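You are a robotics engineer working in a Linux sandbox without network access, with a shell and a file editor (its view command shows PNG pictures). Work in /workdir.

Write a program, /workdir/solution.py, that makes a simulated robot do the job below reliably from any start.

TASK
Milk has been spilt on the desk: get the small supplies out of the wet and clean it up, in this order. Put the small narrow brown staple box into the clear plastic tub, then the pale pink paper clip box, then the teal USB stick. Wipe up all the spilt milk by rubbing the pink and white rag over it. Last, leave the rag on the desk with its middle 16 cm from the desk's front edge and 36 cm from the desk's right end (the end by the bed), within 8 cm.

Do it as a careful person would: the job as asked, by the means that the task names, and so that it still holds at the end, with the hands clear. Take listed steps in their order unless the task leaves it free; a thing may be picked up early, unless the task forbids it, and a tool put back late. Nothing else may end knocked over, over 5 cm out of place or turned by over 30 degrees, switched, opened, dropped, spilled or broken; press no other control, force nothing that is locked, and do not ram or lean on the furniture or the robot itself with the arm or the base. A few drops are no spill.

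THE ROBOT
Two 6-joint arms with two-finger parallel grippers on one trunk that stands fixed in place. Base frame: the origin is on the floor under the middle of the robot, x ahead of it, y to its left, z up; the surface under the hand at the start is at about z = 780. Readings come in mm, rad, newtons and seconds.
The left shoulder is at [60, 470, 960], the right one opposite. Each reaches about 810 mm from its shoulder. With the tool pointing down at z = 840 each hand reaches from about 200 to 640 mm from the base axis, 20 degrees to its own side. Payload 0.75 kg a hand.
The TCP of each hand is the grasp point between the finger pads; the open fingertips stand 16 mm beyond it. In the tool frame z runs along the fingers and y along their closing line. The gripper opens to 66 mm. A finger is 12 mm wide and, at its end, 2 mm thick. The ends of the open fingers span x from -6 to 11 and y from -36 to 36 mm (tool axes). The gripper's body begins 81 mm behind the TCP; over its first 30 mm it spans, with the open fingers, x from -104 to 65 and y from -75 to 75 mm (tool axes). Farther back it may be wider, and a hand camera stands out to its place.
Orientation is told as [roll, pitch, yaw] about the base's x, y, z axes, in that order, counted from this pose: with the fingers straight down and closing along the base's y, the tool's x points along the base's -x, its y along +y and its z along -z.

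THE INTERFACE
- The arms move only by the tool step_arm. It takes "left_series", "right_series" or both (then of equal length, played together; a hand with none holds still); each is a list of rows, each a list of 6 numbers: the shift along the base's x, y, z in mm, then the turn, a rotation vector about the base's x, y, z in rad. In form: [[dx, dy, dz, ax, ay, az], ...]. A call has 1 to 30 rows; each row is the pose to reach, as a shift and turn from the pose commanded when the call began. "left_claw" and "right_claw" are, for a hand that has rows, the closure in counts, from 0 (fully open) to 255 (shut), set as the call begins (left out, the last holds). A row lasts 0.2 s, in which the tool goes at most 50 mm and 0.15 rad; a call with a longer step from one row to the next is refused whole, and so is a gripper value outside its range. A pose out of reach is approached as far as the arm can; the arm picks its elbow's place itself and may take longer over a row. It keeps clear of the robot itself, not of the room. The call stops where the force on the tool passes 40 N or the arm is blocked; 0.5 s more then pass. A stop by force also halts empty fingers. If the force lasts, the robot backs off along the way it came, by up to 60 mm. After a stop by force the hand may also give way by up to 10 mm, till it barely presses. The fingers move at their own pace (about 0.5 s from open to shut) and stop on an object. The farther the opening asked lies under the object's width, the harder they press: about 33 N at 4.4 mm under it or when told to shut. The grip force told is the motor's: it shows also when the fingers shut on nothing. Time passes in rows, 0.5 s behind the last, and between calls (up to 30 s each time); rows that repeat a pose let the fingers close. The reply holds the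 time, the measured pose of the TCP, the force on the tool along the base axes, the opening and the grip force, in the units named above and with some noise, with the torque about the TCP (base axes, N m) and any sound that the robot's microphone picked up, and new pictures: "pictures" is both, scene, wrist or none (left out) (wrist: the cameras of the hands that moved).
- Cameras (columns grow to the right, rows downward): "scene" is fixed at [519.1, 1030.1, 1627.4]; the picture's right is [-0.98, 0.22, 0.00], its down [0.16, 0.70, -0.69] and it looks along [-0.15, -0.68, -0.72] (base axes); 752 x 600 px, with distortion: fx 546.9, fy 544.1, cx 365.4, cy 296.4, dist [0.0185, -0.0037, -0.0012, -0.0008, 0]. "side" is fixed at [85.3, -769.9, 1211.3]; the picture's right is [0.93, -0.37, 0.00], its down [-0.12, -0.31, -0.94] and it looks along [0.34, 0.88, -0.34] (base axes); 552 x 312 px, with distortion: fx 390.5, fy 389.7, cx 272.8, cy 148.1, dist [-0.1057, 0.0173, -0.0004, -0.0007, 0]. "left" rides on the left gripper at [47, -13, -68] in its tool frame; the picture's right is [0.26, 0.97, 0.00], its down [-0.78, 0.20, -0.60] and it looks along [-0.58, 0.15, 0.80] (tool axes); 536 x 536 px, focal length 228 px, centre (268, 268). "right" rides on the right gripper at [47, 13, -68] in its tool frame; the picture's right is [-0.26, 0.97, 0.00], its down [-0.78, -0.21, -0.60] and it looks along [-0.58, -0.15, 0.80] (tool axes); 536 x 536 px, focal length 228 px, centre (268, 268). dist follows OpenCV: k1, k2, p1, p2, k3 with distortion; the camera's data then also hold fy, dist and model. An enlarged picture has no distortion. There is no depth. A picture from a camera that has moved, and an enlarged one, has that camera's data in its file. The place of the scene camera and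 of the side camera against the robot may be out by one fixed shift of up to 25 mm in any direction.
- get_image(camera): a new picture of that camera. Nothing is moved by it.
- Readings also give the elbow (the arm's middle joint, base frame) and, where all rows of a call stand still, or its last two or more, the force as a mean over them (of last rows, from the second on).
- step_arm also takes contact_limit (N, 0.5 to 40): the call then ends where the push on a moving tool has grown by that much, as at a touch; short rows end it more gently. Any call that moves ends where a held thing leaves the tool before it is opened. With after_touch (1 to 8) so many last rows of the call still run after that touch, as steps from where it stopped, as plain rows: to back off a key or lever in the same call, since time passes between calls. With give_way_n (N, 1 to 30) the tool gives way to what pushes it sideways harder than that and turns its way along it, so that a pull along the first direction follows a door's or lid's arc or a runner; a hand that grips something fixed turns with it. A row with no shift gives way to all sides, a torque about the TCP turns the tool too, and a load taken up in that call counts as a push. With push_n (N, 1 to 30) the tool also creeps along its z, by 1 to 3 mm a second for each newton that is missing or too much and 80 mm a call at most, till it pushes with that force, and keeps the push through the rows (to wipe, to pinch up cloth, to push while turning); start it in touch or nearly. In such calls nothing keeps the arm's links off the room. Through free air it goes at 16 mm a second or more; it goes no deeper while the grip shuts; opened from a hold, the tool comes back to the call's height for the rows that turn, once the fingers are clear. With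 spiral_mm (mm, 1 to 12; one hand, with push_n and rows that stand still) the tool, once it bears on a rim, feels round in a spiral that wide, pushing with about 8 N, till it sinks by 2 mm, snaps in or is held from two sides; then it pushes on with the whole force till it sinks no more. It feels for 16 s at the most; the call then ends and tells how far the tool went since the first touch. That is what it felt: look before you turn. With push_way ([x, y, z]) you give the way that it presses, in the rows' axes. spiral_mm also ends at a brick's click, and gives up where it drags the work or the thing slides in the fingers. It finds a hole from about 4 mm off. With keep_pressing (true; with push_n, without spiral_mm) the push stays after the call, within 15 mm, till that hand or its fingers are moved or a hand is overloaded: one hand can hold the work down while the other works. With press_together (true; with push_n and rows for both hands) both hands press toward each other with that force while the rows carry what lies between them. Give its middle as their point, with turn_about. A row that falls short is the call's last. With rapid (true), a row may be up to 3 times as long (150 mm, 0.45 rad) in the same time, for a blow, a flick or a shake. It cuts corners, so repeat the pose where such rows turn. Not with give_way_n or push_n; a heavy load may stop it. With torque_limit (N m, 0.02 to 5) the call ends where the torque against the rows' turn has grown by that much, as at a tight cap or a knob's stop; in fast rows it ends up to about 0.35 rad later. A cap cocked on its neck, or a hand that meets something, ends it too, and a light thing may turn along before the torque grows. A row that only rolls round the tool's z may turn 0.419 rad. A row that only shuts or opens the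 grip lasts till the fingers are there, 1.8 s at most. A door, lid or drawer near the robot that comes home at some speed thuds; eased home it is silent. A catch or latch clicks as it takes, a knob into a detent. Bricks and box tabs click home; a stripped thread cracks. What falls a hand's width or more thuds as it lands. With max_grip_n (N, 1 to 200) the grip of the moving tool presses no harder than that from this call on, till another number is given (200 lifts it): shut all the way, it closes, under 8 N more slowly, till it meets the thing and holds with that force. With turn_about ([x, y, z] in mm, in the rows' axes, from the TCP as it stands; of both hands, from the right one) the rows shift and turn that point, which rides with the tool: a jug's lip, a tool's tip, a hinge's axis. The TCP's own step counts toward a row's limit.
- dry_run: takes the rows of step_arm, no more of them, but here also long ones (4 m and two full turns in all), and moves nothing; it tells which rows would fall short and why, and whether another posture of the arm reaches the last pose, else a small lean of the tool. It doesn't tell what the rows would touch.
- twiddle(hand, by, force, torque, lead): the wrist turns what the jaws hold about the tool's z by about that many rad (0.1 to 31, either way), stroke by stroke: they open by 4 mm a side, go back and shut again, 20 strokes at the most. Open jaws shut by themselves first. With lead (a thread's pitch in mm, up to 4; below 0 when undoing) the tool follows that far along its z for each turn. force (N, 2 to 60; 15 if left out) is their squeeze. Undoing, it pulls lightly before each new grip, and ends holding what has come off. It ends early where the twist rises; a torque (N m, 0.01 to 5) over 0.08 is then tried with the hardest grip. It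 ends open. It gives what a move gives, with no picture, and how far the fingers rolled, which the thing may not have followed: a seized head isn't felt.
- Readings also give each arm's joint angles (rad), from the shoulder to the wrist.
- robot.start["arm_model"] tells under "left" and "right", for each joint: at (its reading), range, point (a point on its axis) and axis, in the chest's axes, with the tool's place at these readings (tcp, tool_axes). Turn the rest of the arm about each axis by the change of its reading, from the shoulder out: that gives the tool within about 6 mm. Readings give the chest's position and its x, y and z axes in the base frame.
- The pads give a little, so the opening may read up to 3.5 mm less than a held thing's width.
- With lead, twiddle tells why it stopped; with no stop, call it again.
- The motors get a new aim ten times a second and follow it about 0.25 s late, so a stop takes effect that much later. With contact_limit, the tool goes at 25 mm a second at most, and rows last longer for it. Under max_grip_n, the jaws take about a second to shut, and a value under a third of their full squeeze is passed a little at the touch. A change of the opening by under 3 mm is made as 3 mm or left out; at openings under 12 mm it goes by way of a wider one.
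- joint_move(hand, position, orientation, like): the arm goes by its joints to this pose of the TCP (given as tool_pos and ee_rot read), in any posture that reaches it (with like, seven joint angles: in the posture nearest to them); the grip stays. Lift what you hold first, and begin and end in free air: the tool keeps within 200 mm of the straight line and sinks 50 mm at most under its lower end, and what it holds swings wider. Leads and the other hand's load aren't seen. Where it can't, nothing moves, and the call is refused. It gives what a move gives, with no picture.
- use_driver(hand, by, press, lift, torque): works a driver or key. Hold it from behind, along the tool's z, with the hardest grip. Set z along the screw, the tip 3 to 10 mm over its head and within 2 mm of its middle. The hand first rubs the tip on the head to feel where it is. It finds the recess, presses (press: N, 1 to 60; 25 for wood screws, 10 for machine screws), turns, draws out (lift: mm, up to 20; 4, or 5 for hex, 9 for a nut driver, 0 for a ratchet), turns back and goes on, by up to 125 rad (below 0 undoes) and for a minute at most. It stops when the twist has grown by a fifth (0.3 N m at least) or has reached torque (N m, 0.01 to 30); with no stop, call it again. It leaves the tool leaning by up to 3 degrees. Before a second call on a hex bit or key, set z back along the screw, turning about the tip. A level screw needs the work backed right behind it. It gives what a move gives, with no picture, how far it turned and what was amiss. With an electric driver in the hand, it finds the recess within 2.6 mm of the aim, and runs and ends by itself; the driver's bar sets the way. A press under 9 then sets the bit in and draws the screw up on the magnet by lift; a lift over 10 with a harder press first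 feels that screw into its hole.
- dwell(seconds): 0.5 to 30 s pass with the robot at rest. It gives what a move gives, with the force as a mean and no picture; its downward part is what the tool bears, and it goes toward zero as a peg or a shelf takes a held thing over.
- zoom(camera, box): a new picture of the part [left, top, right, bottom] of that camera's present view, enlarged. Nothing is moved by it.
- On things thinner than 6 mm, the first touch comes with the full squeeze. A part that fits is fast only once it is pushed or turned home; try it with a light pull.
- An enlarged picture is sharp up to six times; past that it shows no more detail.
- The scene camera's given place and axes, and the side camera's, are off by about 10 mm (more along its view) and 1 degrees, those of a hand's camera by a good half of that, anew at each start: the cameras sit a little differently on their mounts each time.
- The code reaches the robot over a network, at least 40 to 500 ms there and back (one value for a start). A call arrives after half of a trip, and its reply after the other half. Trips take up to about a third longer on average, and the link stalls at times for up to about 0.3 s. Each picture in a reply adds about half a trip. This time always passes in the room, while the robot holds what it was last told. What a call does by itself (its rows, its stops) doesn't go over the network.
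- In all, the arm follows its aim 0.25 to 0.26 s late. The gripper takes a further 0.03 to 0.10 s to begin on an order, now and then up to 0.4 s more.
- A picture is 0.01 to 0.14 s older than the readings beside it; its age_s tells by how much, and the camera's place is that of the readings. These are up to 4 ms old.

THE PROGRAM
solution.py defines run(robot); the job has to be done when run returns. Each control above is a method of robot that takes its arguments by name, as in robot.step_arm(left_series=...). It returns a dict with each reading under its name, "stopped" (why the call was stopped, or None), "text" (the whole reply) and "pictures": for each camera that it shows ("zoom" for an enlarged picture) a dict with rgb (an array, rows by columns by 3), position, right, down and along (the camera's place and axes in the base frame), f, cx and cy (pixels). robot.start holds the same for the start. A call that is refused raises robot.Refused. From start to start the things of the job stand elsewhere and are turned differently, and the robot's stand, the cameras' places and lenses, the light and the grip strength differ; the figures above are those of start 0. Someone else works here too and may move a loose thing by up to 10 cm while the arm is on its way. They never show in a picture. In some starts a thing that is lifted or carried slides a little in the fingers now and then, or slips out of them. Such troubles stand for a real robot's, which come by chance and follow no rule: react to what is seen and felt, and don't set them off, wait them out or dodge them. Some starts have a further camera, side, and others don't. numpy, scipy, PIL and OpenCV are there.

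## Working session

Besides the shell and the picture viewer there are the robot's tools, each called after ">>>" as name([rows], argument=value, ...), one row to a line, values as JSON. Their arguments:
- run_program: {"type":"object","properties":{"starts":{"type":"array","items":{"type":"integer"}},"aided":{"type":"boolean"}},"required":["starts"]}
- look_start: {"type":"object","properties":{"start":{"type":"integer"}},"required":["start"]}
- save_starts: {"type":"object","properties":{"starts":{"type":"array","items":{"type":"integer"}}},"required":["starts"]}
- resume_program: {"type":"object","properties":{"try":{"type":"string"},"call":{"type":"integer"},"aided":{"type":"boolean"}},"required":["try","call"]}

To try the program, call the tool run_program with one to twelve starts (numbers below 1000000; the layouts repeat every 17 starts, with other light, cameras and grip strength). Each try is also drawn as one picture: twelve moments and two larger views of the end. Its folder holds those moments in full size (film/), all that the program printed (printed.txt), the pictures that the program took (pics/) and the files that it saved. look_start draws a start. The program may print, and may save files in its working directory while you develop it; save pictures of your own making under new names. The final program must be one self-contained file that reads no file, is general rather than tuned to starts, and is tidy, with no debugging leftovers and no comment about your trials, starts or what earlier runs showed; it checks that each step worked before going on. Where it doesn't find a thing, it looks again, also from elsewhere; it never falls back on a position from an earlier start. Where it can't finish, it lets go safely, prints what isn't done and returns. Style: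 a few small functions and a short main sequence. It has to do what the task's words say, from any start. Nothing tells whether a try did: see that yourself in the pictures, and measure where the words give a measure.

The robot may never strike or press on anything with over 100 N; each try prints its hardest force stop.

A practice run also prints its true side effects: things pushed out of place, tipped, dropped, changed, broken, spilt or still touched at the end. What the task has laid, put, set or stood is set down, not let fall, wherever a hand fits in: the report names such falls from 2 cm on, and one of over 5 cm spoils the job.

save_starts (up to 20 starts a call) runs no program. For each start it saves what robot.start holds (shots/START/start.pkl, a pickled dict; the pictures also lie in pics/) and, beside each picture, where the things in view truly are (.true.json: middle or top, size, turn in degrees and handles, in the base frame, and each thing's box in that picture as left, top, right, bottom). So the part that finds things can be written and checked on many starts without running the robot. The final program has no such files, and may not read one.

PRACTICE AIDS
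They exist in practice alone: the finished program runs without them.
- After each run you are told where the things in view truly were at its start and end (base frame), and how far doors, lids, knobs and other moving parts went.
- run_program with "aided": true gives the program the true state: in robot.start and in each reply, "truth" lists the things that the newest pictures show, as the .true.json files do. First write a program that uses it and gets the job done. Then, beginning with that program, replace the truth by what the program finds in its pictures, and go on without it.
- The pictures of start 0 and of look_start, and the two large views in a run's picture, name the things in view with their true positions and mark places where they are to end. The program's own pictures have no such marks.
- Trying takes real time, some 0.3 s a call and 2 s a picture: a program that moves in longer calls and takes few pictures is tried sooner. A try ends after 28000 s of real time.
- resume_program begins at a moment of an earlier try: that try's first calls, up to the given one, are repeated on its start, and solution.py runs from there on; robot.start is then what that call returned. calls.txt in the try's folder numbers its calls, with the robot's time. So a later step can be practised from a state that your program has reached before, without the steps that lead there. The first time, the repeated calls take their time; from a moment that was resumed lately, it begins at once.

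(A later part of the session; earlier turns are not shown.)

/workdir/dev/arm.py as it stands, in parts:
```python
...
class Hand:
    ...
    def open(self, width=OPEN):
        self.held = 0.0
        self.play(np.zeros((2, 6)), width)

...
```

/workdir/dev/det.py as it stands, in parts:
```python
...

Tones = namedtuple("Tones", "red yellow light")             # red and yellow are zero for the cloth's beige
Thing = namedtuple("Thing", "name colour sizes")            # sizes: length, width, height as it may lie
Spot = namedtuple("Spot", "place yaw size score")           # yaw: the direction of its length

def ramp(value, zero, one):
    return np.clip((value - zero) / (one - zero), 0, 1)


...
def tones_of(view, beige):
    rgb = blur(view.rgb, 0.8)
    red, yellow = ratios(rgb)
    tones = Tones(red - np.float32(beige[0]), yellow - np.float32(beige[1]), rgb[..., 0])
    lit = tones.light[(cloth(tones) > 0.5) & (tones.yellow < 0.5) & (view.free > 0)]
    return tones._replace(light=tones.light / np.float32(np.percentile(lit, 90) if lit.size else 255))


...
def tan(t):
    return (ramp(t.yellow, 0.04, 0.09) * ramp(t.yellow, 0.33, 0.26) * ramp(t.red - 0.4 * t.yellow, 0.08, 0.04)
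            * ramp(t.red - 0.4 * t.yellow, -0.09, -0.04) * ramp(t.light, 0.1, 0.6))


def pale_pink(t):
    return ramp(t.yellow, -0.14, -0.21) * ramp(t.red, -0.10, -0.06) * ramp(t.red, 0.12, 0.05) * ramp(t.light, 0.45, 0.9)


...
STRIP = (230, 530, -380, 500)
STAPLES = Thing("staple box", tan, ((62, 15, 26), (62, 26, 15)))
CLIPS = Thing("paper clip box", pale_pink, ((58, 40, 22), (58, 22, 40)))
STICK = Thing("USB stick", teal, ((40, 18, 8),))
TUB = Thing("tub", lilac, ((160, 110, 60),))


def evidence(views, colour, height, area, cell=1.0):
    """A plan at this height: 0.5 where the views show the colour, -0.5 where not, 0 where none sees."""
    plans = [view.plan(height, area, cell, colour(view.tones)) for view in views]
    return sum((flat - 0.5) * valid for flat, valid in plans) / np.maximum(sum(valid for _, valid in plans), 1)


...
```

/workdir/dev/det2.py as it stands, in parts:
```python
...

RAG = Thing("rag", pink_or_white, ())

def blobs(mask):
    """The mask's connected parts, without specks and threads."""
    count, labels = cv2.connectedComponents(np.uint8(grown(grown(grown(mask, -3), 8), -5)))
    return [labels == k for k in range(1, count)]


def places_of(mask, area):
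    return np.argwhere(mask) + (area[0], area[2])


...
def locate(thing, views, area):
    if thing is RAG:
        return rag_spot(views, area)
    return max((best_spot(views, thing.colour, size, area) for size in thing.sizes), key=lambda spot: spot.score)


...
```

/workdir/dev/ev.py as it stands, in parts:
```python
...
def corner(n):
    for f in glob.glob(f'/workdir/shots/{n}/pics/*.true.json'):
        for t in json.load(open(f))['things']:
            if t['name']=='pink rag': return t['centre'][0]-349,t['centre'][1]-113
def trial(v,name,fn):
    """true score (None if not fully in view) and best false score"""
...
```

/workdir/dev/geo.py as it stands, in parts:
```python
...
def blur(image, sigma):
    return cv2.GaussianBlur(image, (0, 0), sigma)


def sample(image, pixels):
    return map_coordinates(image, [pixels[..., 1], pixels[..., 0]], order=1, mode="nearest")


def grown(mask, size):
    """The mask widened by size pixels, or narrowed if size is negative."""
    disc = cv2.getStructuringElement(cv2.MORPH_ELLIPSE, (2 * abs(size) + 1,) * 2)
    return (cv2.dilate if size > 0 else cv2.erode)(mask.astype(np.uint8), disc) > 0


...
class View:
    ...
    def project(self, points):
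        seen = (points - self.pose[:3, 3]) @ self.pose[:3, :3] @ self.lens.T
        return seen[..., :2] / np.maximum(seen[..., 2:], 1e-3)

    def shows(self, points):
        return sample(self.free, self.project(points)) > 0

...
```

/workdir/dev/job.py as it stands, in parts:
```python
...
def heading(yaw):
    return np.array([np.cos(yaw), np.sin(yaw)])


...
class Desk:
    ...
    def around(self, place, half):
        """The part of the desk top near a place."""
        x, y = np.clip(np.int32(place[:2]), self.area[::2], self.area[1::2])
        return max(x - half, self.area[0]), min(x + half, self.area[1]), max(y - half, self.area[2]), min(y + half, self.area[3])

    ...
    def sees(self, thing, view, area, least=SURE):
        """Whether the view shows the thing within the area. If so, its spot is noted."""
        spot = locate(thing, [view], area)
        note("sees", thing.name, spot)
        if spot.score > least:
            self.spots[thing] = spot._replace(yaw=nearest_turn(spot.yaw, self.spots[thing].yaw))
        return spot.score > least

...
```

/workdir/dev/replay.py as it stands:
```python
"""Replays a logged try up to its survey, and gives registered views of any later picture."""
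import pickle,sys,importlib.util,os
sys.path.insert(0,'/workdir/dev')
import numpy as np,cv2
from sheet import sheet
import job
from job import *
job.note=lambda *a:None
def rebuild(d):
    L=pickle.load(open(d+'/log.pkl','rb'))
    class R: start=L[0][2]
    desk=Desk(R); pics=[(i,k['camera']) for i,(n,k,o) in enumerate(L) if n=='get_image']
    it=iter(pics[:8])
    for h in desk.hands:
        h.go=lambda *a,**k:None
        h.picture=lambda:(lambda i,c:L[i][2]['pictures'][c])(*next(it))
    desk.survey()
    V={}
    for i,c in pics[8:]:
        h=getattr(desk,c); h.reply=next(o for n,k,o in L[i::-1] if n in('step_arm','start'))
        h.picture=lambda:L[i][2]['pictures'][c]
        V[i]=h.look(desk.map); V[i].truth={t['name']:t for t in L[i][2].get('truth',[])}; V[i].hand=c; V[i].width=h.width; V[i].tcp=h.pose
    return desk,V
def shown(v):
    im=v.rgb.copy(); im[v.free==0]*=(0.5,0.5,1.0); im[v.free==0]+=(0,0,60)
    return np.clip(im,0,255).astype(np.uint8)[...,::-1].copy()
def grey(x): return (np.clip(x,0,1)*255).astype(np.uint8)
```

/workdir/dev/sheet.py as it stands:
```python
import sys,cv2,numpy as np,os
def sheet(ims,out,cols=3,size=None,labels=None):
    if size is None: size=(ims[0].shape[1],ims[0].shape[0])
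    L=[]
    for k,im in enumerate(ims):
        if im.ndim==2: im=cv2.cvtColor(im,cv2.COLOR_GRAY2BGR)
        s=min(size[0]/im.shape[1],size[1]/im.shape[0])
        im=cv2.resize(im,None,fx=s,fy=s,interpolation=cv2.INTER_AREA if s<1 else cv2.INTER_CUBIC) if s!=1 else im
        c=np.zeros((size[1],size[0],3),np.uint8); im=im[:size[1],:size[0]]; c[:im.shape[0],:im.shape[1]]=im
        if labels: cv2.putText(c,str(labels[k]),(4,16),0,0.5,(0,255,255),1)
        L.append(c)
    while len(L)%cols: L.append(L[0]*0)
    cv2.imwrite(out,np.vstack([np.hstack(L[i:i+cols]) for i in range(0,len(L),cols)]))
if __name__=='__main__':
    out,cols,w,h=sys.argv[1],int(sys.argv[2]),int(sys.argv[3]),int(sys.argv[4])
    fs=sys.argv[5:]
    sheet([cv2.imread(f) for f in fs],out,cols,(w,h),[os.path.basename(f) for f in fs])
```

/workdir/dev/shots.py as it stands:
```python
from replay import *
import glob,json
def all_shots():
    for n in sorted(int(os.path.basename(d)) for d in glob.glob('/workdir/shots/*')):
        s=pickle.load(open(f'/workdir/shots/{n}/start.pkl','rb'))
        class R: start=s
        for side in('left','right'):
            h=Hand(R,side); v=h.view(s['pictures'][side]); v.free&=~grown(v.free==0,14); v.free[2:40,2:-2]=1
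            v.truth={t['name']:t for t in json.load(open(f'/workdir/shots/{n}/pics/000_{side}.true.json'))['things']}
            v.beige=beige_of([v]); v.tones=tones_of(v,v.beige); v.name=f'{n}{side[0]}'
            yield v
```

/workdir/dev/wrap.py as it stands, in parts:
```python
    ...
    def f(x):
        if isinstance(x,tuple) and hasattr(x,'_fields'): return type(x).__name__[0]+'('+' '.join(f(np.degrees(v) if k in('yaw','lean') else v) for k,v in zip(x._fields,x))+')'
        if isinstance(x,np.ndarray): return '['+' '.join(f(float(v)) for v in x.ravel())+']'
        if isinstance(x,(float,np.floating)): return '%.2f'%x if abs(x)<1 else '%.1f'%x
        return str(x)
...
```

View /workdir/view/a.png

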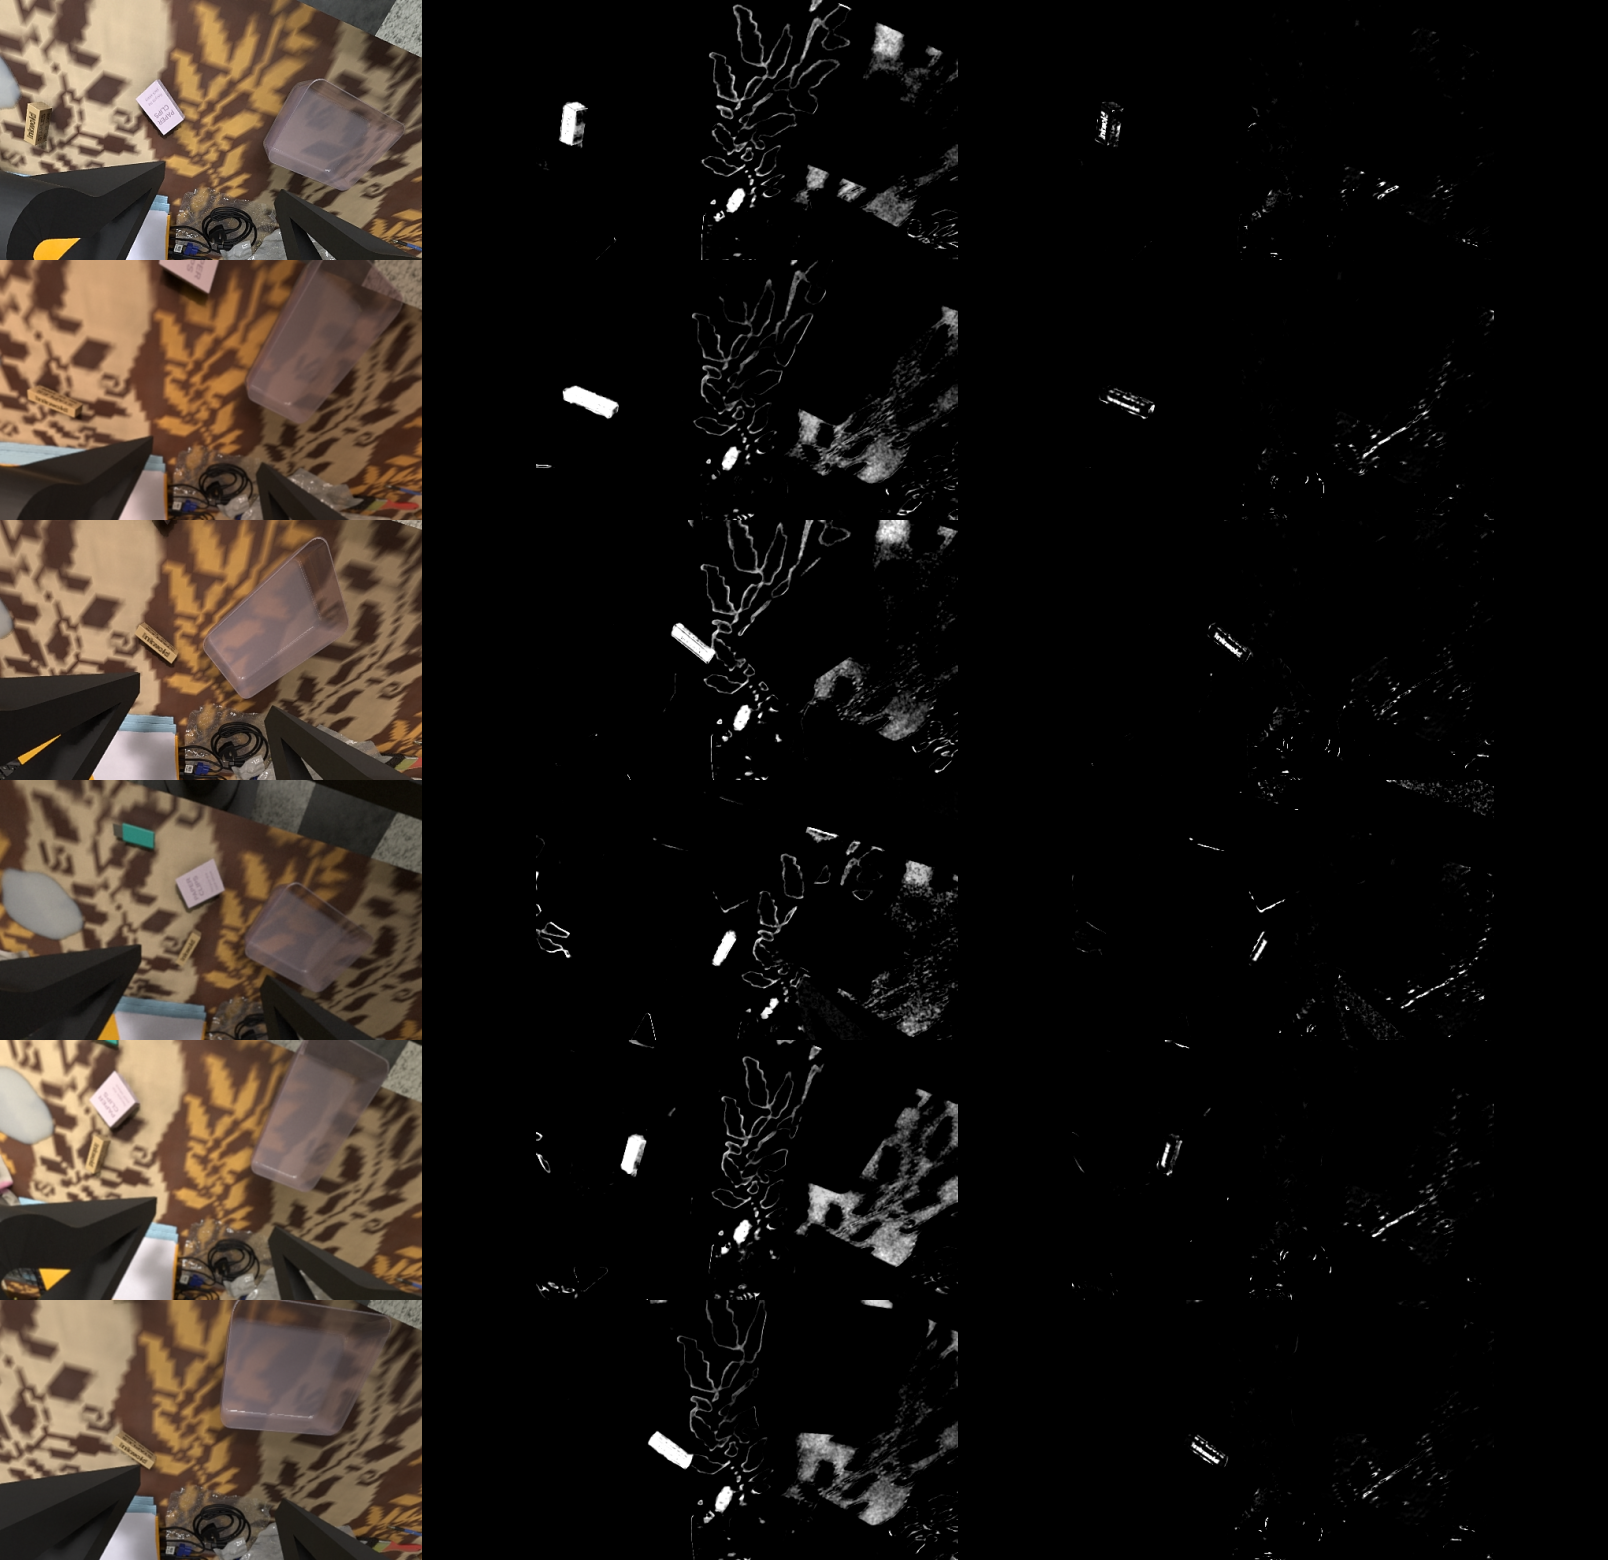

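```bash
cd /workdir; cp dev/det.py dev/det_old.py; python3 - <<'E'
s=open('dev/det.py').read()
s=s.replace('''Tones = namedtuple("Tones", "red yellow light")             # red and yellow are zero for the cloth's beige
Thing = namedtuple("Thing", "name colour sizes")            # sizes: length, width, height as it may lie
''','''Tones = namedtuple("Tones", "red yellow light ink")         # red and yellow are zero for the cloth's beige
Thing = namedtuple("Thing", "name colour sizes marks")      # sizes: length, width, height as it may lie
''')
s=s.replace('''    tones = Tones(red - np.float32(beige[0]), yellow - np.float32(beige[1]), rgb[..., 0])
''','''    ink = cv2.morphologyEx(np.log(rgb[..., 0] + rgb[..., 1] + 8), cv2.MORPH_BLACKHAT, cv2.getStructuringElement(cv2.MORPH_ELLIPSE, (7, 7)))
    tones = Tones(red - np.float32(beige[0]), yellow - np.float32(beige[1]), rgb[..., 0], ink)
''')
s=s.replace('''def pale_pink(t)''','''def print_on_tan(t):
    return tan(t._replace(light=2 * t.light)) * ramp(t.ink, 0.03, 0.15)


def pale_pink(t)''')
s=s.replace('''(62, 26, 15)))''','''(62, 26, 15)), print_on_tan)''').replace('''(58, 22, 40)))''','''(58, 22, 40)), None)''').replace('''((40, 18, 8),))''','''((40, 18, 8),), None)''').replace('''((160, 110, 60),))''','''((160, 110, 60),), None)''')
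a=s.index('def evidence')
s=s[:a]+'''def evidence(views, colour, heights, area, cell=1.0):
    """A plan: 0.5 where the views show the colour at all these heights, -0.5 where not, 0 where none sees."""
    total = count = 0
    for view in views:
        image = colour(view.tones)
        flats, valids = zip(*(view.plan(height, area, cell, image) for height in np.atleast_1d(heights)))
        valid = np.all(valids, axis=0)
        total, count = total + (np.min(flats, axis=0) - 0.5) * valid, count + valid
    return np.float32(total / np.maximum(count, 1))


def stencil(size, yaw, shift, cell):
    """Weights that compare a rectangle with the band around it."""
    margin = 10 if size[0] > 100 else 5
    half = int((np.hypot(*size[:2]) / 2 + margin + 4) / cell)
    x, y = np.mgrid[-half:half + 1, -half:half + 1] * cell - np.reshape(shift, (2, 1, 1))
    out = np.maximum(abs(x * np.cos(yaw) + y * np.sin(yaw)) - size[0] / 2, abs(y * np.cos(yaw) - x * np.sin(yaw)) - size[1] / 2)
    inside = ramp(out, cell, -cell) * ramp(out, -3 * margin - cell, -3 * margin + cell)
    band = ramp(out, -cell, cell) * ramp(out, margin + cell, margin - cell)
    return np.float32(inside / inside.sum() - band / band.sum())


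HULL = 0.3
GATE = (0.03, 0.12)


def best_spot(views, thing, size, area, cell=1.5):
    """Where a rectangle of this size stands out best in the thing's colour, with its marks if it has any."""
    plan = evidence(views, thing.colour, size[2] if thing is TUB else (size[2], HULL * size[2]), area, cell)
    gate = np.ones_like(plan)
    if thing.marks:
        marks = evidence(views, thing.marks, size[2], area, cell)
        gate = ramp(blur(np.where(marks == 0, 0, marks + 0.5), 8 / cell), *GATE)
    peaks = [(*cv2.minMaxLoc(gate * cv2.filter2D(plan, -1, stencil(size, yaw, (0, 0), cell), borderType=cv2.BORDER_CONSTANT))[1::2], yaw)
             for yaw in np.radians(range(0, 180, 9))]
    _, (col, row), yaw = max(peaks)
    half = len(stencil(size, 0, (0, 0), cell)) // 2
    patch = np.pad(plan, half)[row:row + 2 * half + 1, col:col + 2 * half + 1]
    fit = minimize(lambda q: -np.sum(patch * stencil(size, yaw + q[2] / 30, q[:2], cell)), np.zeros(3), method="Nelder-Mead",
                   options={"initial_simplex": np.vstack([np.zeros(3), np.eye(3)]), "xatol": 0.1})
    return Spot(np.array([row, col]) * cell + (area[0], area[2]) + fit.x[:2], yaw + fit.x[2] / 30, size, -fit.fun * gate[row, col])
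'''
open('dev/det.py','w').write(s)
s=open('dev/det2.py').read()
s=s.replace('best_spot(views, thing.colour, size, area)','best_spot(views, thing, size, area)').replace('pink_or_white, ())','pink_or_white, (), None)')
open('dev/det2.py','w').write(s)
E
time python3 dev/ev.py 'staple box' 'paper clip box'
```

```text
staple box
 true n=42 median 0.66 158r:0.00 178l:0.22 120l:0.33 12r:0.40 127l:0.41 144r:0.42
 false median 0.14 131l:0.67[300, 606] 126l:0.66[288, 605] 145l:0.66[303, 610] 156l:0.63[305, 583] 123l:0.61[293, 584] 139l:0.59[304, 587]
paper clip box
 true n=113 median 0.82 133r:0.17 112l:0.27 163l:0.43 102l:0.61 161l:0.63 114l:0.65
 false median 0.24 119l:0.33[88, 506] 114l:0.33[200, 442] 122l:0.33[118, 473] 172l:0.33[19, 472] 148l:0.32[197, 464] 130l:0.32[29, 475]
real	2m25.441s
user	2m13.844s
sys	0m1.961s
```

```bash
cd /workdir; cat > dev/t12.py <<'E'
from ev import *
rows=[];ims=[]
def feats(v,s):
    u=np.array([np.cos(s.yaw),np.sin(s.yaw)]);w=np.array([-u[1],u[0]])
    a,b=np.mgrid[-45:46,-22:23]
    P=np.dstack([s.place[0]+a*u[0]+b*w[0],s.place[1]+a*u[1]+b*w[1],a*0+780+s.size[2]]); px=v.project(P)
    m=sample(print_on_tan(v.tones),px); core=(abs(a)<23)&(abs(b)<s.size[1]/2-3)
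    im=np.dstack([sample(v.rgb[...,c],px) for c in(2,1,0)]); im=np.clip(im*220/np.percentile(im,98),0,255).astype(np.uint8)
    return m[core].mean(),np.hstack([im,np.dstack([grey(m)]*3)])
T=[];F=[]
for v in all_shots():
    if v.name[-1]=='r' and 'staple box' not in v.truth: continue
    r=trial(v,'staple box',locate)
    if r[4] is not None: T.append((feats(v,r[4]),v.name,r[1]))
    if r[2]>0.35:
        c=corner(v.name[:-1]) or (220,-380)
        free=v.free.copy(); t=v.truth.get('staple box')
        if t and 'box' in t: l,tp,rr,b=t['box']; v.free[max(tp-3,0):b+3,max(l-3,0):rr+3]=0
        p=r[3]+c; s=locate(STAPLES,[v],(int(p[0]-60),int(p[0]+60),int(p[1]-60),int(p[1]+60))); F.append((feats(v,s),v.name,r[2]))
T.sort(key=lambda x:x[0][0]); F.sort(key=lambda x:-x[0][0])
print('true',[(n,round(float(f[0]),2)) for f,n,s in T]); print('false',[(n,round(float(f[0]),2)) for f,n,s in F])
sheet([f[1] for f,n,s in T[:12]+F[:12]],'view/a.png',6,(270,273),[n for f,n,s in T[:12]+F[:12]])
E
time python3 dev/t12.py
```

```text
true [('158r', 0.01), ('120l', 0.17), ('1l', 0.26), ('178l', 0.28), ('0r', 0.33), ('169r', 0.34), ('105l', 0.35), ('125l', 0.35), ('119r', 0.36), ('172l', 0.36), ('102r', 0.37), ('2l', 0.4), ('173l', 0.41), ('161r', 0.42), ('121l', 0.43), ('104l', 0.44), ('127l', 0.46), ('141r', 0.48), ('144r', 0.5), ('134l', 0.53), ('5r', 0.53), ('105r', 0.54), ('12r', 0.55), ('126r', 0.56), ('168l', 0.59), ('137r', 0.59), ('122l', 0.61), ('16r', 0.63), ('122r', 0.64), ('160r', 0.64), ('139l', 0.65), ('139r', 0.65), ('128l', 0.66), ('109l', 0.66), ('3l', 0.67), ('156l', 0.68), ('143l', 0.69), ('177l', 0.7), ('3r', 0.71), ('160l', 0.74), ('179l', 0.76), ('162l', 0.78)]
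false [('129l', 0.14), ('172l', 0.14), ('6l', 0.1), ('13l', 0.1), ('127l', 0.09), ('169l', 0.08), ('160l', 0.06), ('162l', 0.06), ('101l', 0.05), ('111l', 0.05), ('116l', 0.04), ('157l', 0.04), ('126l', 0.04), ('138l', 0.03), ('125l', 0.02), ('4l', 0.02), ('156l', 0.02), ('109l', 0.02), ('105l', 0.01), ('139l', 0.01), ('7l', 0.01), ('110l', 0.01), ('123l', 0.01), ('145l', 0.01), ('133l', 0.01), ('131l', 0.01), ('150l', 0.0), ('14l', 0.0), ('161l', 0.0), ('168l', 0.0), ('174l', 0.0)]
real	1m10.247s
user	1m9.275s
sys	0m0.890s
```

View /workdir/view/a.png

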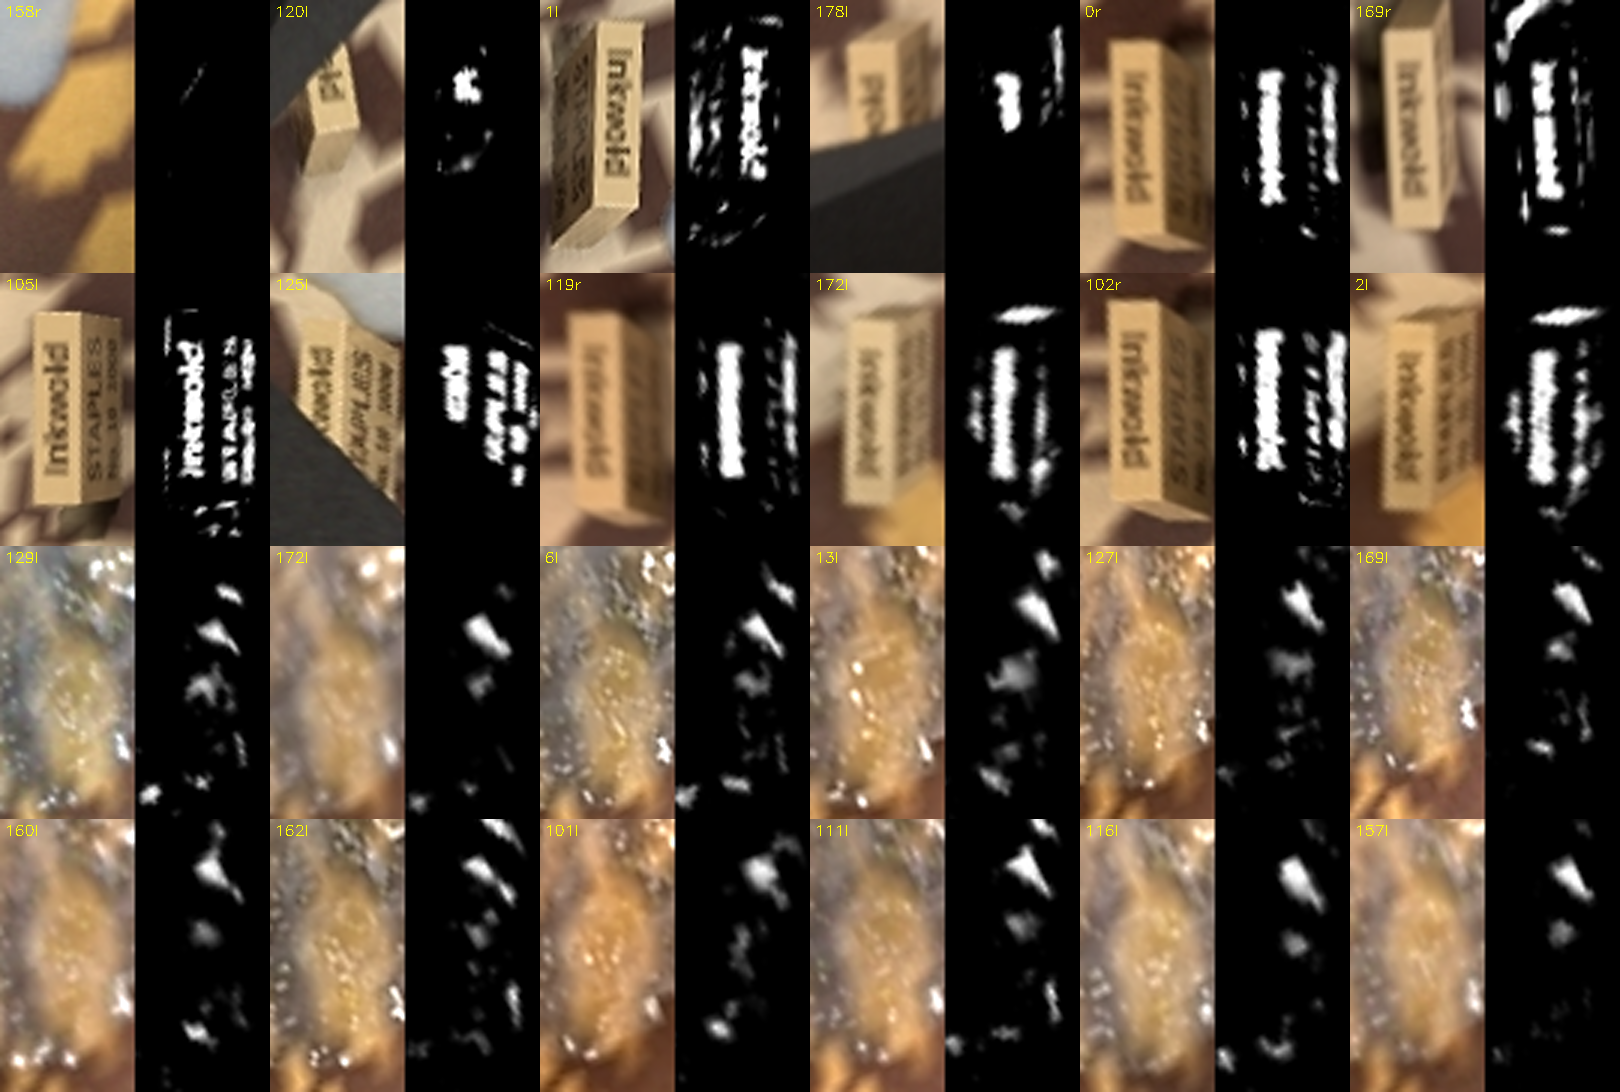

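```bash
cd /workdir; python3 - <<'E'
s=open('dev/det.py').read()
a=s.index('HULL = 0.3')
s=s[:a]+'''HULL = 0.3


def best_spot(views, thing, size, area, cell=1.5):
    """Where a rectangle of this size stands out best in the thing's colour, with its marks in the middle."""
    plan = evidence(views, thing.colour, size[2] if thing is TUB else (size[2], HULL * size[2]), area, cell)
    marks = evidence(views, thing.marks, size[2], area, cell) if thing.marks else np.ones_like(plan)
    marks[marks != 0] += 0.5
    peaks = []
    for yaw in np.radians(range(0, 180, 9)):
        core = np.maximum(stencil(np.subtract(size, (16, 6, 0)), yaw, (0, 0), cell), 0)
        gate = ramp(cv2.filter2D(marks, -1, core / core.sum()), 0.06, 0.24)
        scores = gate * cv2.filter2D(plan, -1, stencil(size, yaw, (0, 0), cell), borderType=cv2.BORDER_CONSTANT)
        _, score, _, (col, row) = cv2.minMaxLoc(scores)
        peaks.append((score, row, col, yaw, gate[row, col]))
    _, row, col, yaw, gate = max(peaks)
    half = len(stencil(size, 0, (0, 0), cell)) // 2
    patch = np.pad(plan, half)[row:row + 2 * half + 1, col:col + 2 * half + 1]
    fit = minimize(lambda q: -np.sum(patch * stencil(size, yaw + q[2] / 30, q[:2], cell)), np.zeros(3), method="Nelder-Mead",
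                   options={"initial_simplex": np.vstack([np.zeros(3), np.eye(3)]), "xatol": 0.1})
    return Spot(np.array([row, col]) * cell + (area[0], area[2]) + fit.x[:2], yaw + fit.x[2] / 30, size, -fit.fun * gate)
'''
open('dev/det.py','w').write(s)
E
cat > dev/t13.py <<'E'
from replay import *
import det,glob
NM={'staple box':(STAPLES,0),'paper clip box':(CLIPS,90)}
for d in sys.argv[1:]:
    desk,V=rebuild(d); print(d,[(t.name[:4],s.place.round().astype(int).tolist(),round(float(s.score),2)) for t,s in desk.spots.items()],len(desk.milk),desk.milk.mean(0).round())
    seen=set()
    for i,v in V.items():
        if v.width<60: continue
        for n,(th,off) in NM.items():
            t=v.truth.get(n)
            if not t or t['centre'][2]>794: continue
            c=np.array(t['centre']); key=(n,tuple((v.tcp[:3,3]//25).astype(int)))
            if key in seen or not v.shows(c[None])[0] or np.linalg.norm(v.project(c[None])[0]-(285,160))>110: continue
            seen.add(key); out=[]
            for H in(1,0.6,0.3,0):
                det.HULL=H; s=locate(th,[v],desk.around(c,90)); u=heading(s.yaw); e=s.place-c[:2]
                out.append('%s %.2f %3.0f %3.0f'%('SL'[s.size!=th.sizes[0]],s.score,e@u,e@[-u[1],u[0]]))
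            print('  ',i,n[:3],'z%.0f lean%.0f'%(v.tcp[2,3],np.degrees(np.arccos(-v.tcp[2,2]))),' | '.join(out))
E
python3 dev/ev.py 'staple box' & python3 dev/t13.py runs/007_start3 runs/007_start5 runs/008_start14 runs/008_start10; wait
```

```text
runs/007_start3 [('stap', [359, 5], 0.63), ('pape', [325, 92], 0.78), ('USB ', [276, 7], 0.8), ('tub', [313, 258], 0.69), ('rag', [560, -260], 1.0)] 45523 [505. 279.]
   19 sta z901 lean1 S 0.72   2   1 | S 0.72   3   1 | S 0.72   2   1 | S 0.72   3   2
   23 sta z852 lean0 S 0.64   1   1 | S 0.62   2   1 | S 0.63   2   2 | S 0.63   2   2
   45 pap z1033 lean2 S 0.78   3   2 | S 0.79   3   1 | S 0.79   2   1 | S 0.74   2  -0
   47 pap z904 lean3 S 0.86   2   1 | S 0.88   2   1 | S 0.88   3   1 | S 0.88   3   1
   50 pap z854 lean0 S 0.82   1   1 | S 0.85   2   1 | S 0.87   2   1 | S 0.87   3   1
   59 pap z1060 lean7 S 0.80   2   1 | S 0.84   2   1 | S 0.86   2   0 | S 0.85   2  -0
   61 pap z901 lean2 S 0.84   1   1 | S 0.86   1   1 | S 0.87   2   1 | S 0.88   2   1
   64 pap z855 lean0 S 0.81  -0   0 | S 0.85   1   0 | S 0.87   1   0 | S 0.87   2   0
   76 pap z1034 lean8 S 0.87   2   1 | S 0.88   2   0 | S 0.89   2   0 | S 0.89   2  -0
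   79 pap z898 lean1 S 0.85   0   1 | S 0.87   1   1 | S 0.88   1   1 | S 0.88   2   1
   91 pap z1061 lean11 S 0.87   3   0 | S 0.88   3  -0 | S 0.89   3  -0 | S 0.89   3  -1
   96 pap z895 lean1 S 0.86   1   0 | S 0.88   2   0 | S 0.89   2   0 | S 0.89   3   0
   99 pap z854 lean0 S 0.80  -0  -0 | S 0.83   1  -0 | S 0.84   2  -0 | S 0.84   2  -0
runs/007_start5 [('stap', [453, -27], 0.66), ('pape', [334, -39], 0.8), ('USB ', [274, 1], 0.81), ('tub', [383, 185], 0.63), ('rag', [563, -267], 1.0)] 19808 [353. -15.]
   19 sta z898 lean21 S 0.67  -4  -3 | S 0.68  -8  -3 | S 0.72  -5  -4 | S 0.73  -3  -4
   27 sta z1050 lean15 S 0.71  -5  -4 | S 0.73  -4  -4 | S 0.75  -4  -4 | S 0.75  -3  -4
   31 sta z896 lean20 S 0.69  -4  -3 | S 0.69  -9  -4 | S 0.73  -6  -4 | S 0.73  -4  -4
   34 sta z855 lean20 S 0.58  -4  -3 | S 0.54 -10  -3 | S 0.58  -6  -3 | S 0.59  -4  -4
   55 sta z902 lean4 S 0.62  -2  -2 | S 0.55  -3  -3 | S 0.50  -3  -3 | S 0.47  -3  -3
   59 sta z851 lean0 S 0.60  -3  -2 | S 0.47  -3  -3 | S 0.41  -3  -3 | S 0.38  -3  -3
   80 pap z1030 lean2 S 0.79  -4   0 | S 0.76  -7   0 | S 0.69  -8  -0 | S 0.62  -8  -0
   83 pap z899 lean6 S 0.88  -4  -1 | S 0.89  -5  -1 | S 0.88  -5  -1 | S 0.87  -6  -1
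   86 pap z851 lean5 S 0.67  -4  -0 | S 0.63  -5  -1 | S 0.60  -5  -0 | S 0.58  -6  -1
runs/008_start14 [('stap', [515, -20], 0.5), ('pape', [478, 135], 0.75), ('USB ', [324, 56], 0.74), ('tub', [354, 305], 0.71), ('rag', [610, -200], 1.0)] 34819 [528. 256.]
   19 sta z899 lean30 S 0.55  18  -0 | S 0.55  12  -0 | S 0.55   6  -1 | S 0.58   2  -1
   23 sta z1064 lean23 L 0.67   1  -2 | S 0.66   2  -2 | S 0.61   2  -2 | S 0.55   1  -2
   23 pap z1064 lean23 S 0.64   1   2 | S 0.69   4   2 | S 0.69   5   3 | S 0.66   5   1
   35 sta z900 lean30 S 0.56  18  -0 | S 0.56  12  -0 | S 0.56   6  -1 | S 0.59   2  -1
   51 sta z900 lean30 S 0.56  18  -0 | S 0.56  12  -0 | S 0.57   6  -1 | S 0.60   2  -1
   67 sta z900 lean30 S 0.57  18   0 | S 0.56  12  -0 | S 0.56   6  -1 | S 0.60   2  -1
runs/008_start10 [('stap', [481, -23], 0.44), ('pape', [387, -17], 0.59), ('USB ', [275, -43], 0.78), ('tub', [275, 208], 0.68), ('rag', [562, -309], 1.0)] 12802 [ 374. -163.]
   28 sta z1087 lean0 S 0.55 -14  -1 | S 0.57  -7  -0 | S 0.57  -4   0 | S 0.57   2   1
   28 pap z1087 lean0 S 0.59  -0  -2 | S 0.63   0  -2 | S 0.70   1  -2 | S 0.72   1  -3
   56 sta z1084 lean0 L 0.53  -8   1 | S 0.54  -7  -0 | S 0.55  -3   0 | S 0.56   1   1
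   56 pap z1084 lean0 S 0.57  -0  -2 | S 0.61  -0  -2 | S 0.68   0  -2 | S 0.70   1  -3
   67 sta z1083 lean1 L 0.54  -7   1 | S 0.53  -6   0 | S 0.55  -3   1 | S 0.56   1   1
   67 pap z1083 lean1 S 0.56  -0  -2 | S 0.60  -0  -2 | S 0.67   0  -2 | S 0.68   1  -3
staple box
 true n=42 median 0.66 158r:0.00 178l:0.22 120l:0.27 12r:0.40 127l:0.41 144r:0.42
 false median 0.09 131l:0.53[300, 606] 139l:0.47[318, 583] 116l:0.45[302, 581] 111l:0.45[302, 607] 13l:0.39[303, 595] 172l:0.36[269, 563]
```

```bash
cd /workdir; cat > dev/t14.py <<'E'
from replay import *
import det
ims=[]
for d in sys.argv[1:]:
    desk,V=rebuild(d); A=desk.area; vs=desk.views
    clothed=evidence(vs,cloth,0,A)>0; W=evidence(vs,white,0,A)
    ink=evidence(vs,lambda t:t.ink,0,A)+.5; li=evidence(vs,lambda t:t.light,0,A)+.5;rd=evidence(vs,lambda t:t.red,0,A)+.5;ye=evidence(vs,lambda t:t.yellow,0,A)+.5
    print(d)
    for b in blobs(W>0):
        c=grown(b,-6) if grown(b,-6).any() else b
        print('  ',places_of(b,A).mean(0).round(),b.sum(),'ring %.2f W %.2f ink %.3f light %.2f sd %.3f red %.2f yel %.2f'%(clothed[grown(b,12)&~grown(b,6)].mean(),W[c].mean(),ink[c].mean(),li[c].mean(),li[c].std()/li[c].mean(),rd[c].mean(),ye[c].mean()))
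E
python3 dev/t14.py runs/007_start3 runs/007_start5 runs/008_start14 runs/008_start10
cat > dev/t15.py <<'E'
from ev import *
ims=[]
for v in all_shots():
    if v.name in('131l','139l','116l'):
        r=trial(v,'staple box',locate); c=corner(v.name[:-1]); p=r[3]+c; print(r[:4],v.truth.get('staple box'))
        A=(int(p[0]-70),int(p[0]+70),int(p[1]-70),int(p[1]+70)); f,m=v.plan(26,A)
        ims+=[np.uint8(f*m[...,None])[...,::-1],grey(evidence([v],tan,26,A)+.5),grey(evidence([v],print_on_tan,26,A)+.5)]
sheet(ims,'view/a.png',9,(210,210))
E
python3 dev/t15.py
```

```text
runs/007_start3
   [ 219. -312.] 432 ring 0.74 W 0.22 ink 0.043 light 0.28 sd 0.074 red -0.12 yel -0.09
   [ 219. -263.] 255 ring 0.71 W 0.23 ink 0.032 light 0.26 sd 0.046 red -0.14 yel -0.14
   [ 219. -152.] 830 ring 0.86 W 0.28 ink 0.046 light 0.30 sd 0.120 red -0.14 yel -0.14
   [220.   0.] 1186 ring 0.86 W 0.34 ink 0.049 light 0.33 sd 0.140 red -0.13 yel -0.13
   [221. 178.] 983 ring 0.78 W 0.43 ink 0.038 light 0.35 sd 0.145 red -0.13 yel -0.13
   [222. 438.] 3531 ring 0.90 W 0.40 ink 0.044 light 0.49 sd 0.223 red -0.13 yel -0.12
   [312. 264.] 13050 ring 0.35 W 0.46 ink 0.006 light 0.59 sd 0.153 red 0.00 yel -0.22
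   [277. -17.] 102 ring 0.73 W 0.23 ink 0.024 light 0.49 sd 0.046 red -0.19 yel -0.09
   [326.  89.] 2630 ring 1.00 W 0.44 ink 0.022 light 1.02 sd 0.077 red -0.03 yel -0.24
   [ 400. -149.] 9624 ring 1.00 W 0.50 ink 0.002 light 0.90 sd 0.043 red -0.13 yel -0.19
   [ 570. -252.] 12928 ring 0.53 W 0.44 ink 0.071 light 0.81 sd 0.140 red -0.04 yel -0.15
   [612. 458.] 27102 ring 0.74 W 0.48 ink 0.039 light 0.62 sd 0.162 red -0.11 yel -0.16
   [532. 377.] 291 ring 0.94 W 0.41 ink 0.092 light 0.51 sd 0.040 red -0.06 yel -0.14
   [531. 297.] 82 ring 0.28 W 0.11 ink 0.017 light 0.35 sd 0.105 red 0.00 yel -0.14
   [548.  79.] 93 ring 0.44 W 0.39 ink 0.033 light 0.92 sd 0.022 red -0.17 yel -0.19
   [558. -70.] 43 ring 0.43 W 0.36 ink 0.013 light 0.63 sd 0.258 red -0.16 yel -0.24
   [ 561. -102.] 36 ring 0.42 W 0.36 ink 0.051 light 0.90 sd 0.011 red -0.17 yel -0.18
   [ 563. -130.] 36 ring 0.41 W 0.37 ink 0.046 light 0.92 sd 0.013 red -0.18 yel -0.18
   [ 565. -157.] 140 ring 0.43 W 0.36 ink 0.100 light 0.81 sd 0.134 red -0.18 yel -0.19
   [576. 327.] 105 ring 0.40 W 0.16 ink 0.036 light 0.44 sd 0.120 red -0.06 yel -0.08
   [609. 305.] 1276 ring 0.38 W 0.34 ink 0.053 light 0.36 sd 0.071 red -0.04 yel -0.14
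   [631.  60.] 16551 ring 0.41 W 0.49 ink 0.002 light 1.20 sd 0.075 red -0.11 yel -0.23
   [597. 358.] 93 ring 0.47 W 0.16 ink 0.062 light 0.45 sd 0.117 red -0.05 yel -0.08
   [632. 181.] 79 ring 0.88 W 0.36 ink 0.111 light 0.65 sd 0.198 red -0.05 yel -0.14
   [ 638. -322.] 121 ring 0.48 W 0.08 ink 0.035 light 0.70 sd 0.053 red 0.04 yel -0.17
   [661. 210.] 1108 ring 0.87 W 0.44 ink 0.136 light 0.43 sd 0.369 red -0.06 yel -0.23
runs/007_start5
   [ 218. -206.] 1984 ring 0.92 W 0.43 ink 0.058 light 0.37 sd 0.189 red -0.12 yel -0.10
   [219.  -9.] 814 ring 0.89 W 0.42 ink 0.047 light 0.37 sd 0.245 red -0.12 yel -0.13
   [219. 166.] 941 ring 0.83 W 0.46 ink 0.042 light 0.40 sd 0.144 red -0.12 yel -0.14
   [217. 291.] 64 ring 0.48 W 0.12 ink 0.009 light 0.22 sd 0.053 red -0.12 yel -0.16
   [220. 434.] 3143 ring 0.95 W 0.40 ink 0.048 light 0.47 sd 0.239 red -0.12 yel -0.14
   [275. -26.] 94 ring 0.75 W 0.41 ink 0.016 light 0.55 sd 0.050 red -0.11 yel -0.10
   [333. -39.] 2283 ring 1.00 W 0.49 ink 0.025 light 1.12 sd 0.062 red -0.04 yel -0.27
   [398. 183.] 16136 ring 0.66 W 0.43 ink 0.008 light 0.74 sd 0.100 red 0.02 yel -0.23
   [ 399. -156.] 11330 ring 1.00 W 0.50 ink 0.003 light 0.88 sd 0.047 red -0.13 yel -0.21
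   [ 574. -263.] 13699 ring 0.57 W 0.43 ink 0.076 light 0.78 sd 0.144 red -0.04 yel -0.16
   [504. 231.] 100 ring 0.77 W 0.14 ink 0.071 light 0.67 sd 0.133 red 0.01 yel -0.14
   [610. 461.] 26167 ring 0.68 W 0.49 ink 0.043 light 0.63 sd 0.144 red -0.11 yel -0.16
   [535. 381.] 259 ring 1.00 W 0.42 ink 0.083 light 0.47 sd 0.009 red -0.04 yel -0.15
   [544. 231.] 100 ring 0.77 W 0.12 ink 0.074 light 0.43 sd 0.092 red -0.00 yel -0.11
   [576. 328.] 159 ring 0.26 W 0.22 ink 0.045 light 0.42 sd 0.152 red -0.05 yel -0.10
   [591. 282.] 340 ring 0.37 W 0.30 ink 0.072 light 0.31 sd 0.146 red -0.04 yel -0.15
   [628.  79.] 12565 ring 0.26 W 0.50 ink 0.003 light 0.98 sd 0.124 red -0.11 yel -0.27
   [595. 358.] 112 ring 0.31 W 0.23 ink 0.088 light 0.44 sd 0.152 red -0.05 yel -0.11
   [616. 314.] 871 ring 0.18 W 0.28 ink 0.062 light 0.36 sd 0.088 red -0.02 yel -0.15
   [631. 179.] 57 ring 0.89 W 0.26 ink 0.177 light 0.50 sd 0.195 red -0.02 yel -0.14
   [660. 210.] 986 ring 0.86 W 0.35 ink 0.186 light 0.41 sd 0.340 red -0.05 yel -0.21
   [663. 279.] 396 ring 0.13 W 0.32 ink 0.031 light 0.36 sd 0.075 red -0.04 yel -0.15
   [668. 296.] 1 ring 0.00 W -0.02 ink 0.379 light 0.23 sd 0.000 red -0.10 yel -0.19
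runs/008_start14
   [ 259. -262.] 209 ring 0.70 W 0.36 ink 0.007 light 0.32 sd 0.000 red -0.09 yel -0.07
   [ 257. -129.] 892 ring 0.86 W 0.28 ink 0.050 light 0.34 sd 0.135 red -0.08 yel -0.05
   [258.  11.] 884 ring 0.87 W 0.48 ink 0.043 light 0.39 sd 0.069 red -0.10 yel -0.10
   [257. 177.] 1000 ring 0.88 W 0.42 ink 0.041 light 0.39 sd 0.110 red -0.10 yel -0.11
   [258. 436.] 2509 ring 0.97 W 0.39 ink 0.029 light 0.48 sd 0.177 red -0.11 yel -0.12
   [360. 312.] 12795 ring 0.49 W 0.48 ink 0.005 light 0.60 sd 0.103 red 0.01 yel -0.23
   [448. -99.] 11048 ring 1.00 W 0.50 ink 0.001 light 0.86 sd 0.044 red -0.12 yel -0.20
   [482. 134.] 3109 ring 1.00 W 0.45 ink 0.016 light 0.99 sd 0.066 red -0.02 yel -0.25
   [ 619. -192.] 13908 ring 0.51 W 0.45 ink 0.043 light 0.84 sd 0.099 red -0.04 yel -0.15
   [653. 492.] 17246 ring 0.74 W 0.49 ink 0.028 light 0.63 sd 0.139 red -0.10 yel -0.17
   [580. 432.] 308 ring 0.99 W 0.45 ink 0.079 light 0.44 sd 0.023 red -0.04 yel -0.12
   [577. 347.] 107 ring 0.26 W 0.07 ink 0.008 light 0.36 sd 0.196 red 0.02 yel -0.14
   [597. 108.] 1346 ring 0.52 W 0.35 ink 0.076 light 0.57 sd 0.231 red -0.17 yel -0.23
   [605.   6.] 64 ring 0.40 W 0.37 ink 0.054 light 0.88 sd 0.048 red -0.17 yel -0.21
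   [674. 116.] 14760 ring 0.43 W 0.50 ink 0.001 light 0.98 sd 0.090 red -0.11 yel -0.26
   [620. 379.] 114 ring 0.34 W 0.13 ink 0.016 light 0.41 sd 0.107 red -0.04 yel -0.10
   [619. 231.] 104 ring 0.80 W 0.32 ink 0.069 light 0.68 sd 0.112 red -0.03 yel -0.15
   [657. 360.] 1286 ring 0.32 W 0.35 ink 0.042 light 0.34 sd 0.086 red -0.03 yel -0.16
   [639. 410.] 73 ring 0.53 W 0.26 ink 0.057 light 0.41 sd 0.105 red -0.04 yel -0.10
   [663. -62.] 29 ring 0.39 W 0.18 ink 0.000 light 0.93 sd 0.040 red -0.19 yel -0.20
   [680. 235.] 113 ring 0.90 W 0.29 ink 0.086 light 0.67 sd 0.166 red -0.04 yel -0.15
   [ 686. -269.] 79 ring 0.40 W 0.10 ink 0.066 light 0.70 sd 0.037 red 0.09 yel -0.22
   [697. 262.] 715 ring 0.84 W 0.42 ink 0.161 light 0.57 sd 0.338 red -0.05 yel -0.17
   [706. 330.] 317 ring 0.29 W 0.41 ink 0.037 light 0.34 sd 0.117 red -0.05 yel -0.17
runs/008_start10
   [ 219. -285.] 723 ring 0.81 W 0.33 ink 0.044 light 0.33 sd 0.098 red -0.11 yel -0.09
   [ 219. -151.] 837 ring 0.92 W 0.33 ink 0.033 light 0.33 sd 0.196 red -0.12 yel -0.12
   [220.  17.] 738 ring 0.82 W 0.42 ink 0.037 light 0.37 sd 0.170 red -0.12 yel -0.13
   [269. 242.] 21823 ring 0.81 W 0.44 ink 0.009 light 0.62 sd 0.203 red -0.01 yel -0.23
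   [276. -68.] 82 ring 0.72 W 0.23 ink 0.017 light 0.48 sd 0.042 red -0.22 yel -0.08
   [ 400. -199.] 9797 ring 1.00 W 0.50 ink 0.001 light 0.91 sd 0.043 red -0.13 yel -0.19
   [387. -15.] 2808 ring 0.89 W 0.46 ink 0.016 light 1.07 sd 0.067 red -0.04 yel -0.24
   [ 571. -301.] 12726 ring 0.50 W 0.44 ink 0.067 light 0.80 sd 0.117 red -0.05 yel -0.14
   [610. 403.] 42111 ring 0.63 W 0.46 ink 0.043 light 0.64 sd 0.199 red -0.11 yel -0.19
   [532. 334.] 539 ring 0.95 W 0.48 ink 0.083 light 0.49 sd 0.028 red -0.06 yel -0.16
   [534. 243.] 477 ring 0.17 W 0.23 ink 0.004 light 0.38 sd 0.029 red 0.00 yel -0.16
   [548.  33.] 304 ring 0.45 W 0.36 ink 0.036 light 0.86 sd 0.052 red -0.16 yel -0.20
   [552. 210.] 36 ring 0.45 W 0.18 ink 0.073 light 0.25 sd 0.077 red -0.06 yel -0.17
   [ 564. -165.] 656 ring 0.45 W 0.33 ink 0.037 light 0.82 sd 0.105 red -0.18 yel -0.20
   [558. -98.] 57 ring 0.36 W 0.36 ink 0.036 light 0.91 sd 0.034 red -0.17 yel -0.19
   [584. 159.] 86 ring 0.83 W 0.25 ink 0.072 light 0.56 sd 0.073 red -0.02 yel -0.14
   [631.  11.] 16770 ring 0.42 W 0.49 ink 0.002 light 1.02 sd 0.167 red -0.11 yel -0.25
   [ 642. -373.] 130 ring 0.52 W 0.14 ink 0.086 light 0.69 sd 0.042 red 0.01 yel -0.13
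('116l', None, np.float64(0.4549025669903983), array([301.95133927, 581.13835062])) {'name': 'staple box', 'centre': [516.0, -22.0, 793.0], 'size': [62.0, 15.0, 26.0], 'yaw': -23.0, 'tilt': 0, 'foot_top_z': [780.0, 806.0]}
('131l', None, np.float64(0.5290443783657395), array([299.81284032, 605.58742123])) {'name': 'staple box', 'centre': [431.0, -60.0, 793.0], 'size': [62.0, 15.0, 26.0], 'yaw': -177.0, 'tilt': 0, 'foot_top_z': [780.0, 806.0], 'box': [118, 163, 143, 209]}
('139l', np.float64(0.7263932228088379), np.float64(0.4668731975313847), array([317.6737215 , 583.34245962])) {'name': 'staple box', 'centre': [357.0, 2.0, 793.0], 'size': [62.0, 15.0, 26.0], 'yaw': -171.0, 'tilt': 0, 'foot_top_z': [780.0, 806.0], 'box': [141, 117, 168, 176]}
```

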